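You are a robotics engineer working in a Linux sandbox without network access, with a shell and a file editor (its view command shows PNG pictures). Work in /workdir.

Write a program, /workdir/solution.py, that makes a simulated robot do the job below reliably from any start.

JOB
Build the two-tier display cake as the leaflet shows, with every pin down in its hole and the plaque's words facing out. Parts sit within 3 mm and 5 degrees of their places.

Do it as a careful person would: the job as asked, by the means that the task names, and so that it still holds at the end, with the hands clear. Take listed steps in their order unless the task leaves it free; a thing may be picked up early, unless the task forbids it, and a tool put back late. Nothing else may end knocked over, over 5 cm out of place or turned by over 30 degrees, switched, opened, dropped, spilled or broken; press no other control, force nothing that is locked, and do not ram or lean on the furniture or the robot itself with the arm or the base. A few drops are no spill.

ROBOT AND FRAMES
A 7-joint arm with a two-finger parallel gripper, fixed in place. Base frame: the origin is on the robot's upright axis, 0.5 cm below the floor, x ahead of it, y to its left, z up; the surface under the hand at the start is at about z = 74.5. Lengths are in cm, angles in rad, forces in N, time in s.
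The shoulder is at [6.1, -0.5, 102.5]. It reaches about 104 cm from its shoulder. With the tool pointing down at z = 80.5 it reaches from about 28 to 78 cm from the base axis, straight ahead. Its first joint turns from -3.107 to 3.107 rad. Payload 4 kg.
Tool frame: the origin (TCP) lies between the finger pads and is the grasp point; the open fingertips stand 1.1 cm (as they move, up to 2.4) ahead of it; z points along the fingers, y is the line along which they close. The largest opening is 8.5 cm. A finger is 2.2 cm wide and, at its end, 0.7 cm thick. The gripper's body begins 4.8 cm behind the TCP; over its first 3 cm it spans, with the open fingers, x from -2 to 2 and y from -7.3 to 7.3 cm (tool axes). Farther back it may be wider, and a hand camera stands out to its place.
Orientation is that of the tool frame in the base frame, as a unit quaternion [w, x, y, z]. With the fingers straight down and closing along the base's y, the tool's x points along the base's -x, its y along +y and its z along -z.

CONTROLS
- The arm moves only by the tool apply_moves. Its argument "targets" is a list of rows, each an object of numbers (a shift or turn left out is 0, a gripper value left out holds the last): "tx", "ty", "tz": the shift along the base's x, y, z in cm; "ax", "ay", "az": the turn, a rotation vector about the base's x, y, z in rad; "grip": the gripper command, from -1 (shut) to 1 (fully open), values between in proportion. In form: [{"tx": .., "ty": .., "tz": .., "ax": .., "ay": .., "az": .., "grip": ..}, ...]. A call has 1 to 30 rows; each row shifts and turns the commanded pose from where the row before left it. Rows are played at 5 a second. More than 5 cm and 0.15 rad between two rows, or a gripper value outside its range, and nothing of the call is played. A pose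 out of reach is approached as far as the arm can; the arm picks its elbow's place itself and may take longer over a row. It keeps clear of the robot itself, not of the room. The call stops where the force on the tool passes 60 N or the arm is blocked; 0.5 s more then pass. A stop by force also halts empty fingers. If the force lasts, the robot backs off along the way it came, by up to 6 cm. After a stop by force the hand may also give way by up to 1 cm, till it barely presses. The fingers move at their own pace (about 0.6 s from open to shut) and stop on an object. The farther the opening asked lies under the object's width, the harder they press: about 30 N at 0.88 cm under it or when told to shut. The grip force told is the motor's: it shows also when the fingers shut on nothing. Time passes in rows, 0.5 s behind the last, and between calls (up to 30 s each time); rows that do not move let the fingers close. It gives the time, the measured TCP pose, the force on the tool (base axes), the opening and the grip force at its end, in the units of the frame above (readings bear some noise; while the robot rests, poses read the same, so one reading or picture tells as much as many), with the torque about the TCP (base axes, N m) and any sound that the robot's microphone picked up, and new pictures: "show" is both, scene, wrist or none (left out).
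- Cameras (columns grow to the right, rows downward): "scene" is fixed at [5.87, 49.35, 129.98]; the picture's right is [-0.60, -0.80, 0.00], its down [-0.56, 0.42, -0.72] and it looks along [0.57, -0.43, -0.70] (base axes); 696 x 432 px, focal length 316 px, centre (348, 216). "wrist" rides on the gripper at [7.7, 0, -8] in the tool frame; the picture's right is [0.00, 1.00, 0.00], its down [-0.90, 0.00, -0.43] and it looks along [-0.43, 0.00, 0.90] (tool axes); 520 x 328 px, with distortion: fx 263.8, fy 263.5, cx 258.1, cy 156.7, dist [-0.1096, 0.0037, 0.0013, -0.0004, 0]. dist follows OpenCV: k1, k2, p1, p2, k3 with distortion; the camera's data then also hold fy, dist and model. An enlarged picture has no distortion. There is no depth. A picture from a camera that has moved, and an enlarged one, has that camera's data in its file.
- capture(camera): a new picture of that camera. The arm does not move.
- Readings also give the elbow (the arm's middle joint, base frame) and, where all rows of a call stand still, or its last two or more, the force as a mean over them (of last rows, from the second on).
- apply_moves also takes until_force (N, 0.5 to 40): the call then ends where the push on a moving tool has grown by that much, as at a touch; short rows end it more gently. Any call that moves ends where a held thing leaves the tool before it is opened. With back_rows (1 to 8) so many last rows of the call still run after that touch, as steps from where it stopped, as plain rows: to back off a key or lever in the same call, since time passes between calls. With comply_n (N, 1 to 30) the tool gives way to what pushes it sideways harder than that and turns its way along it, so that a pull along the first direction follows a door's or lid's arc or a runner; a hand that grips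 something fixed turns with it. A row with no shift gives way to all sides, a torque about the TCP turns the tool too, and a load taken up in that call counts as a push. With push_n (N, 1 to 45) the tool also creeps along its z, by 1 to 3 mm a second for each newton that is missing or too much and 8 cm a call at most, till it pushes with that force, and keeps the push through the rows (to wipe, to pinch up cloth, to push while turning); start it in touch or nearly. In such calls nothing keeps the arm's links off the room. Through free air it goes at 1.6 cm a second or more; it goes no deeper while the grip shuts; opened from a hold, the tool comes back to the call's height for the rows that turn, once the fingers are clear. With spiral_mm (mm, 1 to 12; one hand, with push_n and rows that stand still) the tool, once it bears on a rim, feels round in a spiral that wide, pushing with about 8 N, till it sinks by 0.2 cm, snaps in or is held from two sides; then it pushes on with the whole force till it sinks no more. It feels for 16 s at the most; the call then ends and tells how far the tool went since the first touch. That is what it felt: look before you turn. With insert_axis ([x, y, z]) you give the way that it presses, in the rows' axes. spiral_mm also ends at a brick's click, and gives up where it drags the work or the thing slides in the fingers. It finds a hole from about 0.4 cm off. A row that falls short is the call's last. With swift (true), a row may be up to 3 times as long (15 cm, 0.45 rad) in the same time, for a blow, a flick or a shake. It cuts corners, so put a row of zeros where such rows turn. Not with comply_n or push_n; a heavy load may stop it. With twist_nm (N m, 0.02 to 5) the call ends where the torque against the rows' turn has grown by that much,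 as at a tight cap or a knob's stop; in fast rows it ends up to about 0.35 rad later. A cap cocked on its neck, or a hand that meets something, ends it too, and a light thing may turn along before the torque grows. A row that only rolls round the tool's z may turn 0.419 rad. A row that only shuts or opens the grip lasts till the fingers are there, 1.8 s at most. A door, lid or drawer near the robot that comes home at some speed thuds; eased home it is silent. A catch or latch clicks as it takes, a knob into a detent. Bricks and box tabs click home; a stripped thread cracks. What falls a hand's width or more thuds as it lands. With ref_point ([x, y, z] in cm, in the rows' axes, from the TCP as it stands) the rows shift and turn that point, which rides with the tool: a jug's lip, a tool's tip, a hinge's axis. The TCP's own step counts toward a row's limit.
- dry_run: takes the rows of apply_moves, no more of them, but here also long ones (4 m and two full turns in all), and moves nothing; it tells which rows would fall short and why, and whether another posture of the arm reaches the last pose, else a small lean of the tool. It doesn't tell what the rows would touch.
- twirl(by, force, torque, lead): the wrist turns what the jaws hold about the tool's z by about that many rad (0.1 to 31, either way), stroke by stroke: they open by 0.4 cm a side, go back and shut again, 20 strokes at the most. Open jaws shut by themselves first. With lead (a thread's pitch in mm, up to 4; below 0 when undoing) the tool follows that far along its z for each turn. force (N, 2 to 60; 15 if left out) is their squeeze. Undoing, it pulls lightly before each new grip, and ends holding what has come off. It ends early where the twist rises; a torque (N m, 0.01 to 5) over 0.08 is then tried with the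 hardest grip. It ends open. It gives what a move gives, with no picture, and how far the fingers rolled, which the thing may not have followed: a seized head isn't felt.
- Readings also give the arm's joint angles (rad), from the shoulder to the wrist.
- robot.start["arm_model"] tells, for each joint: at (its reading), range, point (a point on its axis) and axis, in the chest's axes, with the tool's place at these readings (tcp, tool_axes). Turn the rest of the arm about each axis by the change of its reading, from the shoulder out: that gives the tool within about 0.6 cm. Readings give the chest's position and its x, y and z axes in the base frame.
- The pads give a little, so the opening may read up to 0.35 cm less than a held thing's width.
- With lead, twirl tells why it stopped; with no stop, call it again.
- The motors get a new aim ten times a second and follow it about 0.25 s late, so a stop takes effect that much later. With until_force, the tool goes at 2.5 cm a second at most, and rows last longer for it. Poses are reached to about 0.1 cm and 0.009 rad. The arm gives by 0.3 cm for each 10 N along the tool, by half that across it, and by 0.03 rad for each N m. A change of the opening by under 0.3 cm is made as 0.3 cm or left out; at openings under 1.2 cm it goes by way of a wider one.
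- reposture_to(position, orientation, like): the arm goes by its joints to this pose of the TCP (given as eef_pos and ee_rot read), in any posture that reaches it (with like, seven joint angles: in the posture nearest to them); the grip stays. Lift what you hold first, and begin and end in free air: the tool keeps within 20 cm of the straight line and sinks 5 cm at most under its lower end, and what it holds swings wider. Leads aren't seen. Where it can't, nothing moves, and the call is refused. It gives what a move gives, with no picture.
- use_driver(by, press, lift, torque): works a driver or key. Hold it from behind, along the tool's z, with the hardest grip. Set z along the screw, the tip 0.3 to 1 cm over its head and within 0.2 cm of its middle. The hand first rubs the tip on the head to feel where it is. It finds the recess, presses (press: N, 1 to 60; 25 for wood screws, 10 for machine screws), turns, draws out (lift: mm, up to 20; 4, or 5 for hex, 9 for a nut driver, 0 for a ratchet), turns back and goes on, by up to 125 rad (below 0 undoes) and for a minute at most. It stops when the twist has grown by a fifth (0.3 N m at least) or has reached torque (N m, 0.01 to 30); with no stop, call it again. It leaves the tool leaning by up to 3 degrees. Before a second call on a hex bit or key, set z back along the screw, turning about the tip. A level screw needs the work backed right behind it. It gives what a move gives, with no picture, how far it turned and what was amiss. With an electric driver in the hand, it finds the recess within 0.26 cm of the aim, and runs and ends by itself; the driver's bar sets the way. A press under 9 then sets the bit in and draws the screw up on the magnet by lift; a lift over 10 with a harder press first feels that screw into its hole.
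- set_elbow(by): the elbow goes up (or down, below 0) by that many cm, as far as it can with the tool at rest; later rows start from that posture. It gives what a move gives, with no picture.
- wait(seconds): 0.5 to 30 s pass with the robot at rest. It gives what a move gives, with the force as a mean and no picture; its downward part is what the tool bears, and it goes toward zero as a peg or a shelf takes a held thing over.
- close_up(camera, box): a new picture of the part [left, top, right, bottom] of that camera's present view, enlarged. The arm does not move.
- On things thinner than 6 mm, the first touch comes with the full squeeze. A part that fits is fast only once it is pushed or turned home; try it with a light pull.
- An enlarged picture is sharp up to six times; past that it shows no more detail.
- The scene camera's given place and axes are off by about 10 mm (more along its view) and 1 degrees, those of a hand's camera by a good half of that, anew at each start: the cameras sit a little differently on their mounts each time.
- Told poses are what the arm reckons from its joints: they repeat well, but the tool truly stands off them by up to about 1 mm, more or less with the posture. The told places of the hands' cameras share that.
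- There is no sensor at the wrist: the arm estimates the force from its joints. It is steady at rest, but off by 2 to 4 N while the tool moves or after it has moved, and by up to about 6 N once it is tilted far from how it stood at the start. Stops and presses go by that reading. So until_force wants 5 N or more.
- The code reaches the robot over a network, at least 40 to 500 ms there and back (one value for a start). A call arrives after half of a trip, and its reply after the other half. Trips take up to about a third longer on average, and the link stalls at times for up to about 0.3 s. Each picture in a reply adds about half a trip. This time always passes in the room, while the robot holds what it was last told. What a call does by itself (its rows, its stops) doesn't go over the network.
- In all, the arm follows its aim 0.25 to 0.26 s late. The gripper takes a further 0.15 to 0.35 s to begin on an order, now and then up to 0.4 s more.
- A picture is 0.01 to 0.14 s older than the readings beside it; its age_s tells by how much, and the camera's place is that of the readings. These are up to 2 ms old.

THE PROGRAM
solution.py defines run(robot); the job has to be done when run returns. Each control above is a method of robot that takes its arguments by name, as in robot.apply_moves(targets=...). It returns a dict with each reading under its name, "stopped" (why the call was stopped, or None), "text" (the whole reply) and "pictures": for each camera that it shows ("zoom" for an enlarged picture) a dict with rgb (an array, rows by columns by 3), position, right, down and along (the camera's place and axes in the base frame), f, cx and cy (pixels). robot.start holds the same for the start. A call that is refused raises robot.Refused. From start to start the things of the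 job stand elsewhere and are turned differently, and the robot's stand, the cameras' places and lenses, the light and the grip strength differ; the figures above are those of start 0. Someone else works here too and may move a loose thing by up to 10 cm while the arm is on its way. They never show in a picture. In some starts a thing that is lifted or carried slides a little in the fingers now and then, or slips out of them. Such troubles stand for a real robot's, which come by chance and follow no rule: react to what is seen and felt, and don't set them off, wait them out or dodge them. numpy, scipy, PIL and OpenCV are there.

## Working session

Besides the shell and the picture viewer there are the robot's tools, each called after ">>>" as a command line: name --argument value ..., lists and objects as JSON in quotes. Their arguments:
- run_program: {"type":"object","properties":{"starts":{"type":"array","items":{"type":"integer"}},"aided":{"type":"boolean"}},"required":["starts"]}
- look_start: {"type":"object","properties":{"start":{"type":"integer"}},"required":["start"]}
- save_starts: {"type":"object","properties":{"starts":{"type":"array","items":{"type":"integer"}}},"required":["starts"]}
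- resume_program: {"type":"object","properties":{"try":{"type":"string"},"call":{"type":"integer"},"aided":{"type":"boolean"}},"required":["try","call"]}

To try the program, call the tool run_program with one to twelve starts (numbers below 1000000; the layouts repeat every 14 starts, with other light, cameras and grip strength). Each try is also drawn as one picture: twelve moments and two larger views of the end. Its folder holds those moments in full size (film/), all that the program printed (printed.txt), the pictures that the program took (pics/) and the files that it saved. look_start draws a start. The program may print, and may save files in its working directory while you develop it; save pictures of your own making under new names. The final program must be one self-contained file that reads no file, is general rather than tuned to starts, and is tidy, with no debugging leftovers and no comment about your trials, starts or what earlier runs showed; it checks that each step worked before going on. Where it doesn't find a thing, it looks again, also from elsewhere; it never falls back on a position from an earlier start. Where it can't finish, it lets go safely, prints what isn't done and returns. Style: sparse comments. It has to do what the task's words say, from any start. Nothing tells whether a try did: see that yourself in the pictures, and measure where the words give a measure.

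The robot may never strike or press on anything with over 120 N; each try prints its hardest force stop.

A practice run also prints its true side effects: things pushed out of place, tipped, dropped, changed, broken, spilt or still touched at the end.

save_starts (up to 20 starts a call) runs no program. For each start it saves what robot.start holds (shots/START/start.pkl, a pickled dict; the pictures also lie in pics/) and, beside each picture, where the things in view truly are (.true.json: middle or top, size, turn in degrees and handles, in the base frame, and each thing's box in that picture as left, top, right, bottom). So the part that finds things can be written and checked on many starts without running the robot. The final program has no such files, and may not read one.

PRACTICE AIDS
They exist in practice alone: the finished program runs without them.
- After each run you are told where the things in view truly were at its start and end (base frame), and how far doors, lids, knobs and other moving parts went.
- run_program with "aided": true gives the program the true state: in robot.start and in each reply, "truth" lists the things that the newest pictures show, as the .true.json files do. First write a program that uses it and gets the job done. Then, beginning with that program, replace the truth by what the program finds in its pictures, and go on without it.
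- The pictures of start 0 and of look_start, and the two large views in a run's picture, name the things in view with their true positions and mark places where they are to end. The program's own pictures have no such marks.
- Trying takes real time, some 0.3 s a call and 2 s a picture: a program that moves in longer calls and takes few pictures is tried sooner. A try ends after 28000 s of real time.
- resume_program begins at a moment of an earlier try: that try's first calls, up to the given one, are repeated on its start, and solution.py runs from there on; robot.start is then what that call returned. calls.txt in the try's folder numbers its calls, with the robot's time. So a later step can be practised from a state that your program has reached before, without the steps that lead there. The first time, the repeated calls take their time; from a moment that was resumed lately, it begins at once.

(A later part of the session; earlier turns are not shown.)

```bash
cd /workdir && ls dev dev/src && wc -l dev/src/*.py
```

```text
dev:
all.py
b.png
build.sh
cal14.npy
cal15.npy
cal17.npy
cal18.npy
cal20.npy
lib.py
mont.py
show.py
src
t1.py
t_board.py
t_cal.py
t_col.py
t_hand.py
t_kin.py
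t_leaf.py
t_meas.py
t_meas2.py
x_base.py
x_dev.py
x_run.py

dev/src:
10_base.py
20_arm.py
30_view.py
40_shape.py
50_chart.py
60_move.py
70_cake.py
72_find.py
  117 dev/src/10_base.py
  144 dev/src/20_arm.py
  195 dev/src/30_view.py
  227 dev/src/40_shape.py
   92 dev/src/50_chart.py
   83 dev/src/60_move.py
   70 dev/src/70_cake.py
  131 dev/src/72_find.py
 1059 total
```

```bash
cd /workdir && cat dev/src/10_base.py dev/src/20_arm.py
```

```text
"""Builds the two-tier display cake. Lengths in cm, angles in rad, base frame unless named."""
from dataclasses import dataclass
from functools import cached_property, lru_cache
from itertools import combinations, islice, product

import cv2
import numpy as np
from scipy.optimize import least_squares
from scipy.spatial.transform import Rotation

AHEAD, LEFT, UP = np.eye(3)
rad = np.radians
norm = np.linalg.norm
outer = np.multiply.outer


class Setback(Exception):
    """A step did not work and may be tried again."""


# ---------------------------------------------------------------- geometry

def unit(v):
    return v / np.maximum(norm(v, axis=-1, keepdims=True), 1e-12)


def dot(a, b):
    return np.sum(a * b, -1)


def rot(vector):
    return Rotation.from_rotvec(vector).as_matrix()


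def rotvec(matrix):
    return Rotation.from_matrix(matrix).as_rotvec()


def rot_z(angle):
    return rot(outer(angle, UP))


def heading(angle):
    return np.stack([np.cos(angle), np.sin(angle), np.zeros_like(angle)], -1)


def bearing(v):
    return np.arctan2(v[..., 1], v[..., 0])


def circle(count):
    return np.arange(count) * 2 * np.pi / count


def wrap(angle):
    return (angle + np.pi) % (2 * np.pi) - np.pi


def angle_between(a, b):
    return np.arccos(np.clip(dot(unit(a), unit(b)), -1, 1))


def swing(a, b):
    """Rotation vector of the shortest turn from direction a to direction b."""
    return unit(np.cross(a, b) + 1e-9 * AHEAD) * angle_between(a, b)[..., None]


def at_height(point, z):
    return point * [1, 1, 0] + outer(z, UP)


def flat_distance(a, b):
    return norm((a - b)[..., :2], axis=-1)


def ramp(value, zero, one):
    return np.clip((value - zero) / (one - zero), 0, 1)


def every(*choices):
    """All combinations of the choices, as one flat array for each."""
    return [grid.ravel() for grid in np.meshgrid(*choices, indexing="ij")]


def meeting_points(origins, rays):
    """Where rays (views, ..., 3) from several origins come closest, and by how much they miss."""
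    across = np.eye(3) - rays[..., :, None] * rays[..., None, :]
    origins = np.reshape(origins, (-1,) + (1,) * (rays.ndim - 2) + (3,))
    points = np.linalg.solve(across.sum(0) + 1e-9 * np.eye(3), (across @ origins[..., None]).sum(0))[..., 0]
    return points, norm(np.cross(points - origins, rays), axis=-1).max(0)


class Pose:
    """One rigid pose, or an array of them."""

    def __init__(self, p=np.zeros(3), R=np.eye(3)):
        count = np.broadcast_shapes(np.shape(p)[:-1], np.shape(R)[:-2])
        self.p, self.R = p + np.zeros(count + (3,)), R + np.zeros(count + (3, 3))
        self.x, self.y, self.z = self.R[..., 0], self.R[..., 1], self.R[..., 2]

    def __getitem__(self, index):
        return Pose(self.p[index], self.R[index])

    def __matmul__(self, other):
        return Pose(self.p + dot(self.R, other.p[..., None, :]), self.R @ other.R)

    def inverse(self):
        back = np.swapaxes(self.R, -1, -2)
        return Pose(-dot(back, self.p[..., None, :]), back)

    def shifted(self, shift):
        return Pose(self.p + shift, self.R)

    def carry(self, points):
        return self.p[..., None, :] + points @ np.swapaxes(self.R, -1, -2)


# ---------------------------------------------------------------- arm

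TOOL_DOWN = np.diag([1.0, -1.0, -1.0])
FULL_OPENING = 8.5


class Kinematics:
    """Predicts what the arm can reach and how its joints follow a path."""

    def __init__(self, start):
        model = start["arm_model"]
        origin, axes = np.array(start["chest position"]), np.array(start["chest axes"])
        self.zero = np.array(model["at"])
        self.limits = np.array(model["range"])
        self.points = origin + np.array(model["point"]) @ axes
        self.axes = unit(np.array(model["axis"]) @ axes)
        self.tcp = origin + np.array(model["tcp"]) @ axes
        self.tool = (np.array(model["tool_axes"]) @ axes).T
        self.shoulder = at_height(self.points[0], self.points[1, 2])
        self.upper = norm(self.points[3] - self.points[1])
        self.fore = norm(self.points[5] - self.points[3])
        self.hand = norm(self.tcp - self.points[5])

    def forward(self, joints):
        turn, shift, points, axes = np.eye(3), np.zeros(3), [], []
        for point, axis, step in zip(self.points, self.axes, rot(self.axes * (joints - self.zero)[:, None])):
            points.append(turn @ point + shift)
            axes.append(turn @ axis)
            shift = shift + turn @ (point - step @ point)
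            turn = turn @ step
        return Pose(turn @ self.tcp + shift, turn @ self.tool), np.array(points), np.array(axes)

    def follow(self, joints, path):
        """Joint angles at the end of a path, or None if a joint runs out or the elbow sinks."""
        for aim in path:
            for _ in range(3):
                tool, points, axes = self.forward(joints)
                J = np.vstack([np.cross(axes, tool.p - points).T / 100, axes.T])
                error = np.r_[(aim.p - tool.p) / 100, rotvec(aim.R @ tool.R.T)]
                joints = joints + J.T @ np.linalg.solve(J @ J.T + 1e-5 * np.eye(6), error)
            slack = np.minimum(joints - self.limits[:, 0], self.limits[:, 1] - joints).min()
            if slack < 0.02 or norm(error) > 0.004 or joints[5] < 0.1 or points[3, 2] < self.shoulder[2] - 8:
                return None
        return joints

    def posture(self, pose):
        """The elbow-up arm at poses: shoulder to wrist, shoulder to elbow, and the wrist's three angles."""
        span = pose.p - self.hand * pose.z - self.shoulder
        length = norm(span, axis=-1, keepdims=True)
        along = span / length
        cos = np.clip((self.upper ** 2 + length ** 2 - self.fore ** 2) / (2 * self.upper * length), -1, 1)
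        elbow = self.upper * (along * cos + unit(UP - along * along[..., 2:]) * np.sqrt(1 - cos ** 2))
        hinge = unit(np.cross(span - elbow, pose.z))
        outward = np.cross(pose.z, hinge)
        return (span, elbow, angle_between(hinge, np.cross(UP, along)), angle_between(span - elbow, pose.z),
                np.arctan2(dot(pose.y, outward), dot(pose.x, outward)))

    def slack(self, pose):
        """How far poses lie inside the working range; below 0 they are outside."""
        span, elbow, forearm_roll, bend, hand_roll = self.posture(pose)
        length = norm(span, axis=-1)
        return np.min([(self.upper + self.fore - 1.0 - length) / 15, (length - 27) / 15,
                       (dot(elbow, heading(bearing(span))) - 4) / 15, bend - 0.3, self.limits[5, 1] - 0.1 - bend,
                       2.3 - forearm_roll, 2.75 - abs(hand_roll), 2.2 - abs(bearing(span))], axis=0)

    def split(self, pose):
        """A pose as azimuth, radius, height, lean (two values) and twist about the tool."""
        azimuth = bearing(pose.p - self.shoulder)
        local = rot_z(-azimuth) @ pose.R
        lean = swing(-UP, local[:, 2])
        roll = self.posture(pose)[4]
        twist = roll + wrap(bearing((rot(-lean) @ local)[:, 0]) - roll)
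        return np.array([azimuth, flat_distance(pose.p, self.shoulder), pose.p[2], lean[0], lean[1], twist])

    def join(self, values):
        azimuth, radius, z, lean_x, lean_y, twist = np.asarray(values, float).T
        return Pose(at_height(self.shoulder + radius[..., None] * heading(azimuth), z),
                    rot_z(azimuth) @ rot(np.stack([lean_x, lean_y, 0 * z], -1)) @ rot_z(twist) @ TOOL_DOWN)

    def arc(self, a, b, fineness=1):
        """Poses from one split pose to another, one for each row."""
        change = np.abs(b - a)
        length = norm([change[0] * max(a[1], b[1]), change[1], change[2]])
        count = int(fineness * max(length / 4.0, (change[0] + norm(change[3:5]) + change[5]) / 0.14)) + 1
        return self.join(np.linspace(a, b, count + 1)[1:])

    def tidy_joints(self, pose):
        """Joint angles for a pose with the elbow up and no joint wound up."""
        joints = np.array([0, 0.5, 0, 1.4, 0, 1.2, 0])
        goal = self.split(pose)
        joints[0] = wrap(goal[0] - self.split(self.forward(joints)[0])[0]) / self.axes[0, 2]
        reached = self.follow(joints, self.arc(self.split(self.forward(joints)[0]), goal))
        return joints if reached is None else reached


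def line(start, end, step=3.0):
    """Poses on the straight way between two poses, one for each row."""
    shift, turn = end.p - start.p, rotvec(end.R @ start.R.T)
    count = int(max(norm(shift) / step, norm(turn) / 0.145)) + 1
    share = np.arange(1, count + 1)[:, None] / count
    return Pose(start.p + share * shift, rot(share * turn) @ start.R)


class Arm:
    """Plays poses on the robot and keeps its latest readings."""

    def __init__(self, robot):
        self.robot = robot
        self.note(robot.start)

    def note(self, reply):
        self.pose = Pose(reply["eef_pos"], Rotation.from_quat(np.roll(reply["ee_rot"], -1)).as_matrix())
        self.joints = np.array(reply["joint angles"], float)
        self.opening = reply["gripper_width"]
        self.stopped = reply.get("stopped")

    def play(self, path, **options):
        """Moves through the poses; false if the robot stopped on the way."""
        path = list(path)
        for first in range(0, len(path), 28):
            poses = list(line(self.pose, path[first], 4.8)) + path[first + 1:first + 28]
            rows = [dict(zip(("tx", "ty", "tz", "ax", "ay", "az"), np.r_[b.p - a.p, rotvec(b.R @ a.R.T)].tolist()))
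                    for a, b in zip([self.pose] + poses, poses)]
            self.note(self.robot.apply_moves(targets=rows[:30], **options))
            if self.stopped or norm(self.pose.p - poses[-1].p) > 1.0:
                return False
        return True

    def slide(self, goal, step=2.0, **options):
        return self.play(line(self.pose, goal, step), **options)

    def set_opening(self, width):
        grip = float(np.clip(2 * width / FULL_OPENING - 1, -1, 1))
        self.note(self.robot.apply_moves(targets=[{"grip": grip}] * 3))

    def reposture(self, pose, joints):
        orientation = np.roll(Rotation.from_matrix(pose.R).as_quat(), 1)
        self.note(self.robot.reposture_to(position=pose.p.tolist(), orientation=orientation.tolist(),
                                          like=joints.tolist()))

    def raise_elbow(self):
        self.note(self.robot.set_elbow(by=20))
```

```bash
cd /workdir && cat dev/src/30_view.py dev/src/40_shape.py
```

```text
# ---------------------------------------------------------------- pictures

# Hue in degrees (from, to), saturation (from, to) and brightness against the table's (from, to).
COLOURS = {
    "red": (-28, 16, 0.62, 2, 0.1, 9),
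    "green": (60, 135, 0.24, 2, 0.15, 9),
    "orange": (15, 42, 0.45, 2, 0.25, 9),
    "gold": (34, 60, 0.42, 2, 0.6, 9),
    "blue": (190, 250, 0.4, 2, 0.1, 9),
    "pink": (-50, 28, 0.1, 0.42, 0.85, 9),
    "wood": (2, 42, 0.3, 2, 0.1, 1.05),
    "bright orange": (15, 42, 0.5, 2, 0.95, 9),
    "white": (-200, 200, -1, 0.38, 0.25, 9),
    "any": (-200, 200, -1, 2, 0.1, 9),
    "plain": (-200, 200, -1, 0.17, 0.25, 9),
    "bare": (-200, 200, -1, 0.14, 0.72, 9),
}


def finger_tip(opening):
    return 2.4 - 1.3 * (max(opening - 0.9, 0) / 7.6) ** 2.4


def hand_boxes(opening):
    """The hand as boxes (x, y and z ranges) in the tool frame: fingers, linkage, body."""
    half, tip = opening / 2, finger_tip(opening)
    fingers = [(-1.1, 1.1, half, half + 0.7, tip - 0.6, tip), (-1.1, 1.1, half, half + 1.35, tip - 4.2, tip - 0.6)]
    linkage = [(-1.4, 1.4, half, half + 3.1, tip - 6.0, tip - 4.1), (-1.8, 1.8, 0, half / 2 + 5.2, -9.0, -4.4)]
    body = [(-3.8, 3.8, -3.8, 3.8, -35, -10), (-5.3, -3, -1.7, 1.7, -12, -8.3),
            (5.5, 9.4, -2.1, 2.1, -11.5, -8.4), (3, 7.6, -4.5, 4.5, -16.6, -13.4)]
    mirror = np.array([1, 1, -1, -1, 1, 1])
    return np.r_[fingers, fingers * mirror], np.r_[linkage, linkage * mirror], np.array(body)


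def box_points(box, spacing=99.0):
    """Points on the faces of a box."""
    ranges = np.reshape(box, (3, 2))
    points = np.stack(every(*[np.linspace(a, b, int(abs(b - a) / spacing) + 2) for a, b in ranges]), -1)
    return points[(points[..., None] == ranges).any((1, 2))]


class Mount:
    """How a camera truly sits against its told place, in its own axes."""

    def __init__(self):
        self.set(np.zeros(6))

    def set(self, values):
        self.shift, self.turn = values[:3], rot(values[3:])


def grey_of(picture):
    """The colour in which a picture shows the grey table."""
    pixels = picture["rgb"][::3, ::3].reshape(-1, 3).astype(float)
    high, low = pixels.max(1), pixels.min(1)
    plain = (low > 0.72 * high) & (high > 0.75 * np.median(high)) & (high < 245)
    return np.median(pixels[plain] if plain.sum() > 100 else pixels, 0) + 1


class View:
    """A picture with its camera model; colours are scaled so that the table is about 1."""

    def __init__(self, picture, mount, cast=None, tool=None, opening=FULL_OPENING):
        self.picture, self.mount, self.tool, self.opening = picture, mount, tool, opening
        self.told = Pose(picture["position"], np.array([picture["right"], picture["down"], picture["along"]]).T)
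        self.focal = np.array([picture["f"], picture.get("fy") or picture["f"]])
        self.middle = np.array([picture["cx"], picture["cy"]]) - 0.5
        self.dist = np.array(picture["dist"], float) if "dist" in picture else np.zeros(5)
        self.size = np.array(picture["rgb"].shape[1::-1])
        grey = grey_of(picture)
        grey = grey if cast is None else cast * grey.mean() / cast.mean()
        self.rgb = cv2.GaussianBlur((picture["rgb"] / grey).astype(np.float32), (0, 0), 0.7)
        self.layers = {"light": self.rgb.mean(2)}

    @property
    def origin(self):
        return self.told.p + self.told.R @ self.mount.shift

    @property
    def axes(self):
        return self.told.R @ self.mount.turn

    def distort(self, xy):
        if not self.dist.any():
            return xy
        k1, k2, p1, p2, k3 = self.dist
        x, y = xy[..., 0], xy[..., 1]
        r2 = np.minimum(x * x + y * y, 2.6)
        scale = 1 + r2 * (k1 + r2 * (k2 + r2 * k3))
        return np.stack([x * scale + 2 * p1 * x * y + p2 * (r2 + 2 * x * x),
                         y * scale + 2 * p2 * x * y + p1 * (r2 + 2 * y * y)], -1)

    def project(self, points):
        local = (points - self.origin) @ self.axes
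        return self.distort(np.clip(local[..., :2] / np.maximum(local[..., 2:], 1e-3), -5, 5)) * self.focal + self.middle

    def ray(self, pixels):
        xy = seen = (pixels - self.middle) / self.focal
        for _ in range(15):
            xy = xy + seen - self.distort(xy)
        return unit(np.concatenate([xy, np.ones_like(xy[..., :1])], -1) @ self.axes.T)

    def on_level(self, pixels, z):
        ray = self.ray(pixels)
        return self.origin + ray * ((z - self.origin[2]) / np.minimum(ray[..., 2], -1e-3))[..., None]

    def scale(self, point):
        """Pixels to the cm at a point."""
        return self.focal[0] / max((point - self.origin) @ self.axes[:, 2], 4.0)

    def sample(self, image, pixels):
        """An image's values at pixels; 0 outside of it."""
        flat = pixels.reshape(-1, 2).astype(np.float32)
        where = np.pad(flat, ((0, 512 - len(flat) % 512), (0, 0))).reshape(-1, 512, 2)
        values = cv2.remap(image, where, None, cv2.INTER_LINEAR).reshape((-1,) + image.shape[2:])
        return values[:len(flat)].reshape(pixels.shape[:-1] + image.shape[2:])

    def layer(self, colour):
        """How well each pixel matches a named colour, from 0 to 1."""
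        if colour not in self.layers:
            hue, saturation, value = cv2.split(cv2.cvtColor(self.rgb, cv2.COLOR_RGB2HSV))
            h0, h1, s0, s1, v0, v1 = COLOURS[colour]
            off = abs((hue - (h0 + h1) / 2 + 180) % 360 - 180) - (h1 - h0) / 2
            match = (ramp(off, 2, -2) * ramp(np.minimum(saturation - s0, s1 - saturation), -0.04, 0.04)
                     * ramp(np.minimum(value - v0, v1 - value), -0.05, 0.05))
            self.layers[colour] = match.astype(np.float32)
        return self.layers[colour]

    def blot(self, image, points):
        cv2.fillConvexPoly(image, cv2.convexHull(self.project(points).round().astype(np.int32)), 0)

    @cached_property
    def free(self):
        """1 where the hand does not hide the scene."""
        image = np.ones(self.rgb.shape[:2], np.float32)
        if self.tool is not None:
            fingers, linkage, _ = hand_boxes(self.opening - 0.2)
            for box in np.r_[fingers, linkage[::2]] + [-0.15, 0.15, 0, 0, 0, 0.15]:
                self.blot(image, self.tool.carry(box_points(box)))
        return image

    def sees(self, points):
        return self.sample(self.free, self.project(points)) > 0.99

    def holes(self, near):
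        """Pixels of the small dark holes in bright surfaces at about the distance of a point."""
        scale = self.scale(near)
        green = self.rgb[..., 1]
        width = min(int(3.2 * scale), 200) | 1
        ground = cv2.medianBlur(np.clip(green * 100, 1, 255).astype(np.uint8), width) / 100
        shade = green / ground
        weight = ramp(shade, 0.92, 0.78)
        count, labels, stats, _ = cv2.connectedComponentsWithStats((weight > 0.1).astype(np.uint8))
        found = []
        for label in range(1, count):
            x, y, w, h, area = stats[label]
            box = np.s_[y:y + h, x:x + w]
            whole = min(x, y, self.size[0] - x - w, self.size[1] - y - h) > 1 and self.free[box].all()
            if whole and 0.08 < area / scale ** 2 < 3 and area > 0.55 * w * h and shade[box].min() < 0.6 \
                    and ground[box].mean() > 0.8:
                moments = cv2.moments(weight[box] * (labels[box] == label))
                found.append([x + moments["m10"] / moments["m00"], y + moments["m01"] / moments["m00"]])
        return np.reshape(found, (-1, 2))


class Camera:
    """The camera on the hand."""

    def __init__(self, robot, arm):
        self.robot, self.arm, self.mount, self.casts = robot, arm, Mount(), {}
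        self.first = View(robot.start["pictures"]["wrist"], self.mount)
        self.on_tool = arm.pose.inverse() @ self.first.told

    def view(self, reply, name):
        view = View(reply["pictures"][name], self.mount, self.casts.get(name), opening=self.arm.opening)
        tool = view.told @ self.on_tool.inverse()
        view.tool = self.arm.pose = Pose(tool.p, rot(rotvec(tool.R)))
        return view

    def wide(self):
        return self.view(self.robot.capture(camera="wrist"), "wrist")

    def close(self, point, radius):
        """An enlarged picture of what lies within a radius of a point."""
        like = self.first
        point = (like.told @ (self.arm.pose @ self.on_tool).inverse() @ Pose(point)).p
        half = like.size * np.clip(radius * like.scale(point) / like.size[1], 0.08, 0.45)
        middle = np.clip(like.project(point), half + 1, like.size - half - 1)
        return self.view(self.robot.close_up(camera="wrist", box=np.r_[middle - half, middle + half].tolist()), "zoom")

    def learn_colours(self, views, point):
        self.casts = {"wrist": np.median([grey_of(view.picture) for view in views], 0),
                      "zoom": grey_of(self.close(point, 99).picture)}


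# ---------------------------------------------------------------- the parts and their outlines
# A part's frame lies where its pin meets its body, with z up.

PIN_LENGTH = 1.2


@dataclass(eq=False)
class Piece:
    """A convex piece of a part: turned from a profile of (height, radius), or flat with that outline."""
    colour: str
    profile: list
    thickness: float = 0.0

    @cached_property
    def points(self):
        if self.thickness:
            return np.array([[x * self.thickness / 2, y * r, h] for h, r in self.profile for x in (-1, 1) for y in (-1, 1)])
        return np.vstack([at_height(r * heading(circle(40)), h) for h, r in self.profile])

    @property
    def tinted(self):
        return self.colour not in ("white", "any")

    def radius(self, height):
        return np.interp(height, *np.transpose(self.profile), left=0, right=0)

    def heights(self, count):
        return np.linspace(self.profile[0][0], self.profile[-1][0], 2 * count + 1)[1::2]


@dataclass(eq=False)
class Kind:
    """A kind of part: its pin and other pieces, the height of its middle, and where it is gripped."""
    name: str
    pieces: list
    middle: float
    grips: tuple

    @property
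    def body(self):
        return self.pieces[-1]

    @property
    def round(self):
        return self.middle < 1.4

    @cached_property
    def points(self):
        return np.vstack([piece.points for piece in self.pieces])

    @cached_property
    def reach(self):
        return norm(self.points - self.middle * UP, axis=1).max()

    def centre(self, pose):
        return pose.p + self.middle * pose.z

    def about(self, centre, turn):
        return Pose(centre - self.middle * turn[..., 2], turn)


def melon_ball(colour):
    profile = [(1.25 + 1.35 * np.sin(a), 1.35 * np.cos(a)) for a in np.linspace(-1.35, 1.55, 21)]
    return Kind(f"{colour} melon ball", [THIN_PIN, Piece(colour, profile)], 1.25, (1.25,))


THIN_PIN = Piece("white", [(-PIN_LENGTH, 0.12), (-0.87, 0.2), (0, 0.2)])
PLAQUE = Kind("plaque", [Piece("white", [(-PIN_LENGTH, 1.98), (-0.85, 2.2), (0, 2.2)], 0.3),
                         Piece("any", [(0, 3.6), (3.1, 3.6)], 0.3)], 1.55, (2.0,))
STRAWBERRY = Kind("strawberry", [THIN_PIN, Piece("red", [
    (0.1, 0.4), (0.2, 0.79), (0.35, 1.03), (0.55, 1.23), (0.8, 1.33), (1.1, 1.345), (1.5, 1.3), (2.0, 1.12),
    (2.5, 0.88), (2.9, 0.66), (3.15, 0.36), (3.28, 0.1)])], 1.3, (1.15,))
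GREEN_BALL, ORANGE_BALL = melon_ball("green"), melon_ball("orange")
PILLAR = Kind("pillar", [Piece("white", [(-PIN_LENGTH, 0.26), (-0.83, 0.4), (0, 0.4)]),
                         Piece("white", [(0, 1.0), (0.3, 1.0), (0.65, 0.77)]),
                         Piece("white", [(0.65, 0.77), (3.85, 0.77)]),
                         Piece("white", [(3.85, 0.77), (4.7, 1.0), (5.0, 1.0)])], 2.5, (4.8, 2.3))
CANDLE = Kind("candle", [THIN_PIN, Piece("white", [(0, 0.45), (0.5, 0.68), (0.6, 0.68)]),
                         Piece("blue", [(0.6, 0.39), (5.6, 0.39)])], 3.1, (4.3, 2.8))
SMALL_CAKE = Kind("small cake", [Piece("white", [(-PIN_LENGTH, 4.0), (0, 4.0)]), Piece("white", [(0, 5.8), (0.4, 5.8)]),
                                 Piece("pink", [(0.4, 5.1), (4.7, 5.1)]),
                                 Piece("any", [(4.7, 1.0), (6.3, 1.8), (8.6, 0.1)])], 4.7, (6.3,))


def edge_score(kind, poses, views):
    """For many poses: how clearly the views show the sides of each piece where they would be."""
    total = 0
    for piece in kind.pieces:
        heights = piece.heights(5)
        radius = piece.radius(heights)[:, None]
        margin = min(0.25, 0.6 * radius.max())
        found, looked = 0.5, 3.0
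        for view, side in product(views, (-1, 1)):
            axis = poses.carry(outer(heights, UP))
            sight = unit(view.origin - axis)
            out = side * (poses.y[:, None] if piece.thickness else unit(np.cross(poses.z[:, None], sight)))
            inside, outside = (view.project(axis + (radius + shift) * out) for shift in (-margin, margin))
            a, b = view.sample(view.rgb, inside), view.sample(view.rgb, outside)
            layer = view.layer(piece.colour)
            score = view.sample(layer, inside) * np.tanh(7 * norm(a - b, axis=-1) / (norm(a + b, axis=-1) + 0.3))
            if piece.tinted:
                score *= 1 - 0.5 * view.sample(layer, outside)
            shown = view.sample(view.free, inside)
            if piece is not kind.body and kind.round:
                to_body = kind.centre(poses)[:, None] - axis
                shown *= (dot(to_body, sight) < 0) | (norm(np.cross(to_body, sight), axis=-1) > 1.4)
            found, looked = found + (shown * score).sum(1), looked + shown.sum(1)
        total = total + found / looked
    return total / len(kind.pieces)


def outline(kind, pose, view):
    """Visible points of a part's outline: in its frame, with their outward normals and their pieces."""
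    scale = view.scale(kind.centre(pose))
    pixels = [view.project(pose.carry(piece.points)).astype(np.float32) for piece in kind.pieces]
    hulls = [cv2.convexHull(points, returnPoints=False)[:, 0] for points in pixels]
    found = []
    for number, (piece, flat, hull) in enumerate(zip(kind.pieces, pixels, hulls)):
        loop = np.r_[hull, hull[0]]
        steps = np.diff(flat[loop], axis=0)
        way = np.r_[0, np.cumsum(norm(steps, axis=1))]
        at = np.linspace(0, way[-1], int(np.clip(way[-1] / scale / 0.12, 8, 70)), endpoint=False)
        points = np.stack([np.interp(at, way, column) for column in piece.points[loop].T], -1)
        normals = unit(steps[np.searchsorted(way[1:-1], at, "right")] @ [[0, -1], [1, 0]])
        world = pose.carry(points)
        shown = view.sees(world)
        for other, other_flat, other_hull in zip(kind.pieces, pixels, hulls):
            if other is not piece:
                depth = np.array([cv2.pointPolygonTest(other_flat[other_hull], tuple(pixel), True)
                                  for pixel in view.project(world)]) / scale
                in_front = (other.heights(1) - piece.heights(1)) * dot(view.origin - world, pose.z) < 0
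                shown &= (depth < -0.06) | (in_front & (other.tinted != piece.tinted))
        found.append((points[shown], normals[shown], np.full(shown.sum(), number)))
    return [np.concatenate(column) for column in zip(*found)]


def find_edges(kind, pose, view, reach):
    """The outline's points with the nearest clear edge in the picture for each."""
    points, normals, numbers = outline(kind, pose, view)
    scale = view.scale(kind.centre(pose))
    offsets = np.arange(-int(2 * reach * scale) - 8, int(2 * reach * scale) + 9) / 2
    start = view.project(pose.carry(points))
    rays = start[:, None] + offsets[:, None] * normals[:, None]
    colours = view.sample(view.rgb, rays)
    contrast = norm(colours[:, 8:-4] - colours[:, 4:-8], axis=-1) / (norm(colours, axis=-1).mean(1, keepdims=True) + 0.3)
    match = np.zeros(rays.shape[:2])
    for number, piece in enumerate(kind.pieces):
        match[numbers == number] = view.sample(view.layer(piece.colour), rays[numbers == number])
    tinted = np.array([piece.tinted for piece in kind.pieces])[numbers, None]
    offsets = offsets[6:-6]
    strength = contrast * match[:, :-12] * (1 - 0.6 * tinted * match[:, 12:]) * view.sample(view.free, rays)[:, 12:]
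    crest = (contrast >= np.roll(contrast, 1, 1)) & (contrast >= np.roll(contrast, -1, 1))
    best = np.clip((crest * np.sqrt(strength) * np.exp(-0.5 * (offsets / offsets[-1]) ** 2)).argmax(1), 1, len(offsets) - 2)
    rows = np.arange(len(best))
    before, at, after = (contrast[rows, best + k] for k in (-1, 0, 1))
    shift = offsets[best] + np.clip((after - before) / np.maximum(2 * at - before - after, 1e-6), -1, 1) / 4
    return points, normals, numbers, start + shift[:, None] * normals, ramp(strength[rows, best], 0.012, 0.05)


def fit_outline(kind, pose, views, reaches=(0.4, 0.25, 0.15, 0.1), firm=(1.0, 1.0)):
    """Lays a part's outline onto the views; gives the pose and the share of each piece that fits.

    firm tells by about how much the given place and turn can be off.
    """
    def moved(values):
        return kind.about(kind.centre(pose) + values[:3], rot(values[3:6]) @ pose.R)

    def misses(values):
        now = moved(values)
        return np.concatenate([dot((view.project(now.carry(points)) - seen) / view.scale(pose.p) + slip, normals)
                               for view, slip, (points, normals, _, seen, _) in zip(views, values[6:].reshape(-1, 2), edges)])

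    values = np.zeros(6 + 2 * len(views))
    doubt = np.r_[np.repeat(firm, 3), np.full(2 * len(views), 0.02)]
    for reach in reaches:
        edges = [find_edges(kind, moved(values), view, reach) for view in views]
        numbers, clear = (np.concatenate([edge[k] for edge in edges]) for k in (2, 4))
        slopes = np.transpose([misses(values + step) - misses(values) for step in 1e-3 * np.eye(len(values))]) * 1e3
        for softness in (1, 0.5, 0.3, 0.25):
            miss = misses(values)
            weights = clear / (1 + (miss / (softness * reach)) ** 2) ** 1.5 / 0.04 ** 2
            values = values - np.linalg.solve((slopes.T * weights) @ slopes + np.diag(doubt ** -2),
                                              slopes.T @ (weights * miss) + values / doubt ** 2)
    good = clear * (abs(misses(values)) < 0.06)
    return moved(values), np.array([(good[numbers == k].sum() + 1) / ((numbers == k).sum() + 3)
                                    for k in range(len(kind.pieces))])


def blob_centre(view, colour, near):
    """The pixel at the middle of the fruit-sized patch of a colour that is nearest to a point, or None."""
    scale = view.scale(near)
    step = scale / 8
    small = cv2.resize(view.rgb, None, fx=1 / step, fy=1 / step, interpolation=cv2.INTER_AREA)
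    match = cv2.resize(view.layer(colour), None, fx=1 / step, fy=1 / step, interpolation=cv2.INTER_AREA)
    middles = (view.project(near) + 0.5) / step - 0.5 + np.stack(every(*[np.arange(-18, 19)] * 2), -1)
    inside, outside = (middles[:, None] + 8 * radius * heading(circle(24))[:, :2] for radius in (1.12, 1.55))
    a, b = view.sample(small, inside), view.sample(small, outside)
    edge = np.tanh(6 * norm(a - b, axis=-1) / (norm(a + b, axis=-1) + 0.3))
    filled = view.sample(match, inside)
    score = (filled * edge).mean(1) * filled.mean(1) ** 2
    best = np.argmax(score - 0.008 * norm(middles - middles.mean(0), axis=1))
    return (middles[best] + 0.5) * step - 0.5 if score[best] > 0.25 else None


def best_fit(kind, guesses, views, tries=3):
    """Fits the most promising of many guessed poses; None if none of them fits."""
    score, fits = edge_score(kind, guesses, views), []
    for _ in range(tries):
        guess = guesses[score.argmax()]
        score[(dot(guesses.z, guess.z) > 0.9) & (norm(guesses.p - guess.p, axis=1) < 1.5)] = -1
        pose, shares = fit_outline(kind, guess, views)
        fits.append((shares.mean() + edge_score(kind, pose[None], views)[0], shares, pose))
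    _, shares, pose = max(fits, key=lambda fit: fit[0])
    return pose if shares[-1] > 0.5 and shares.mean() > 0.45 else None


def measure_fruit(kind, near, views):
    pixels = [blob_centre(view, kind.body.colour, near) for view in views]
    seen = [(view.origin, view.ray(pixel)) for view, pixel in zip(views, pixels) if pixel is not None]
    if len(seen) < 2:
        return None
    centre, _ = meeting_points(*np.swapaxes(seen, 0, 1))
    turn = np.arange(2500)
    axes = at_height(heading(2.4 * turn) * np.sqrt(1 - (turn / 1250 - 1) ** 2)[:, None], turn / 1250 - 1)
    return best_fit(kind, kind.about(centre, rot(swing(UP, axes))), views)
```

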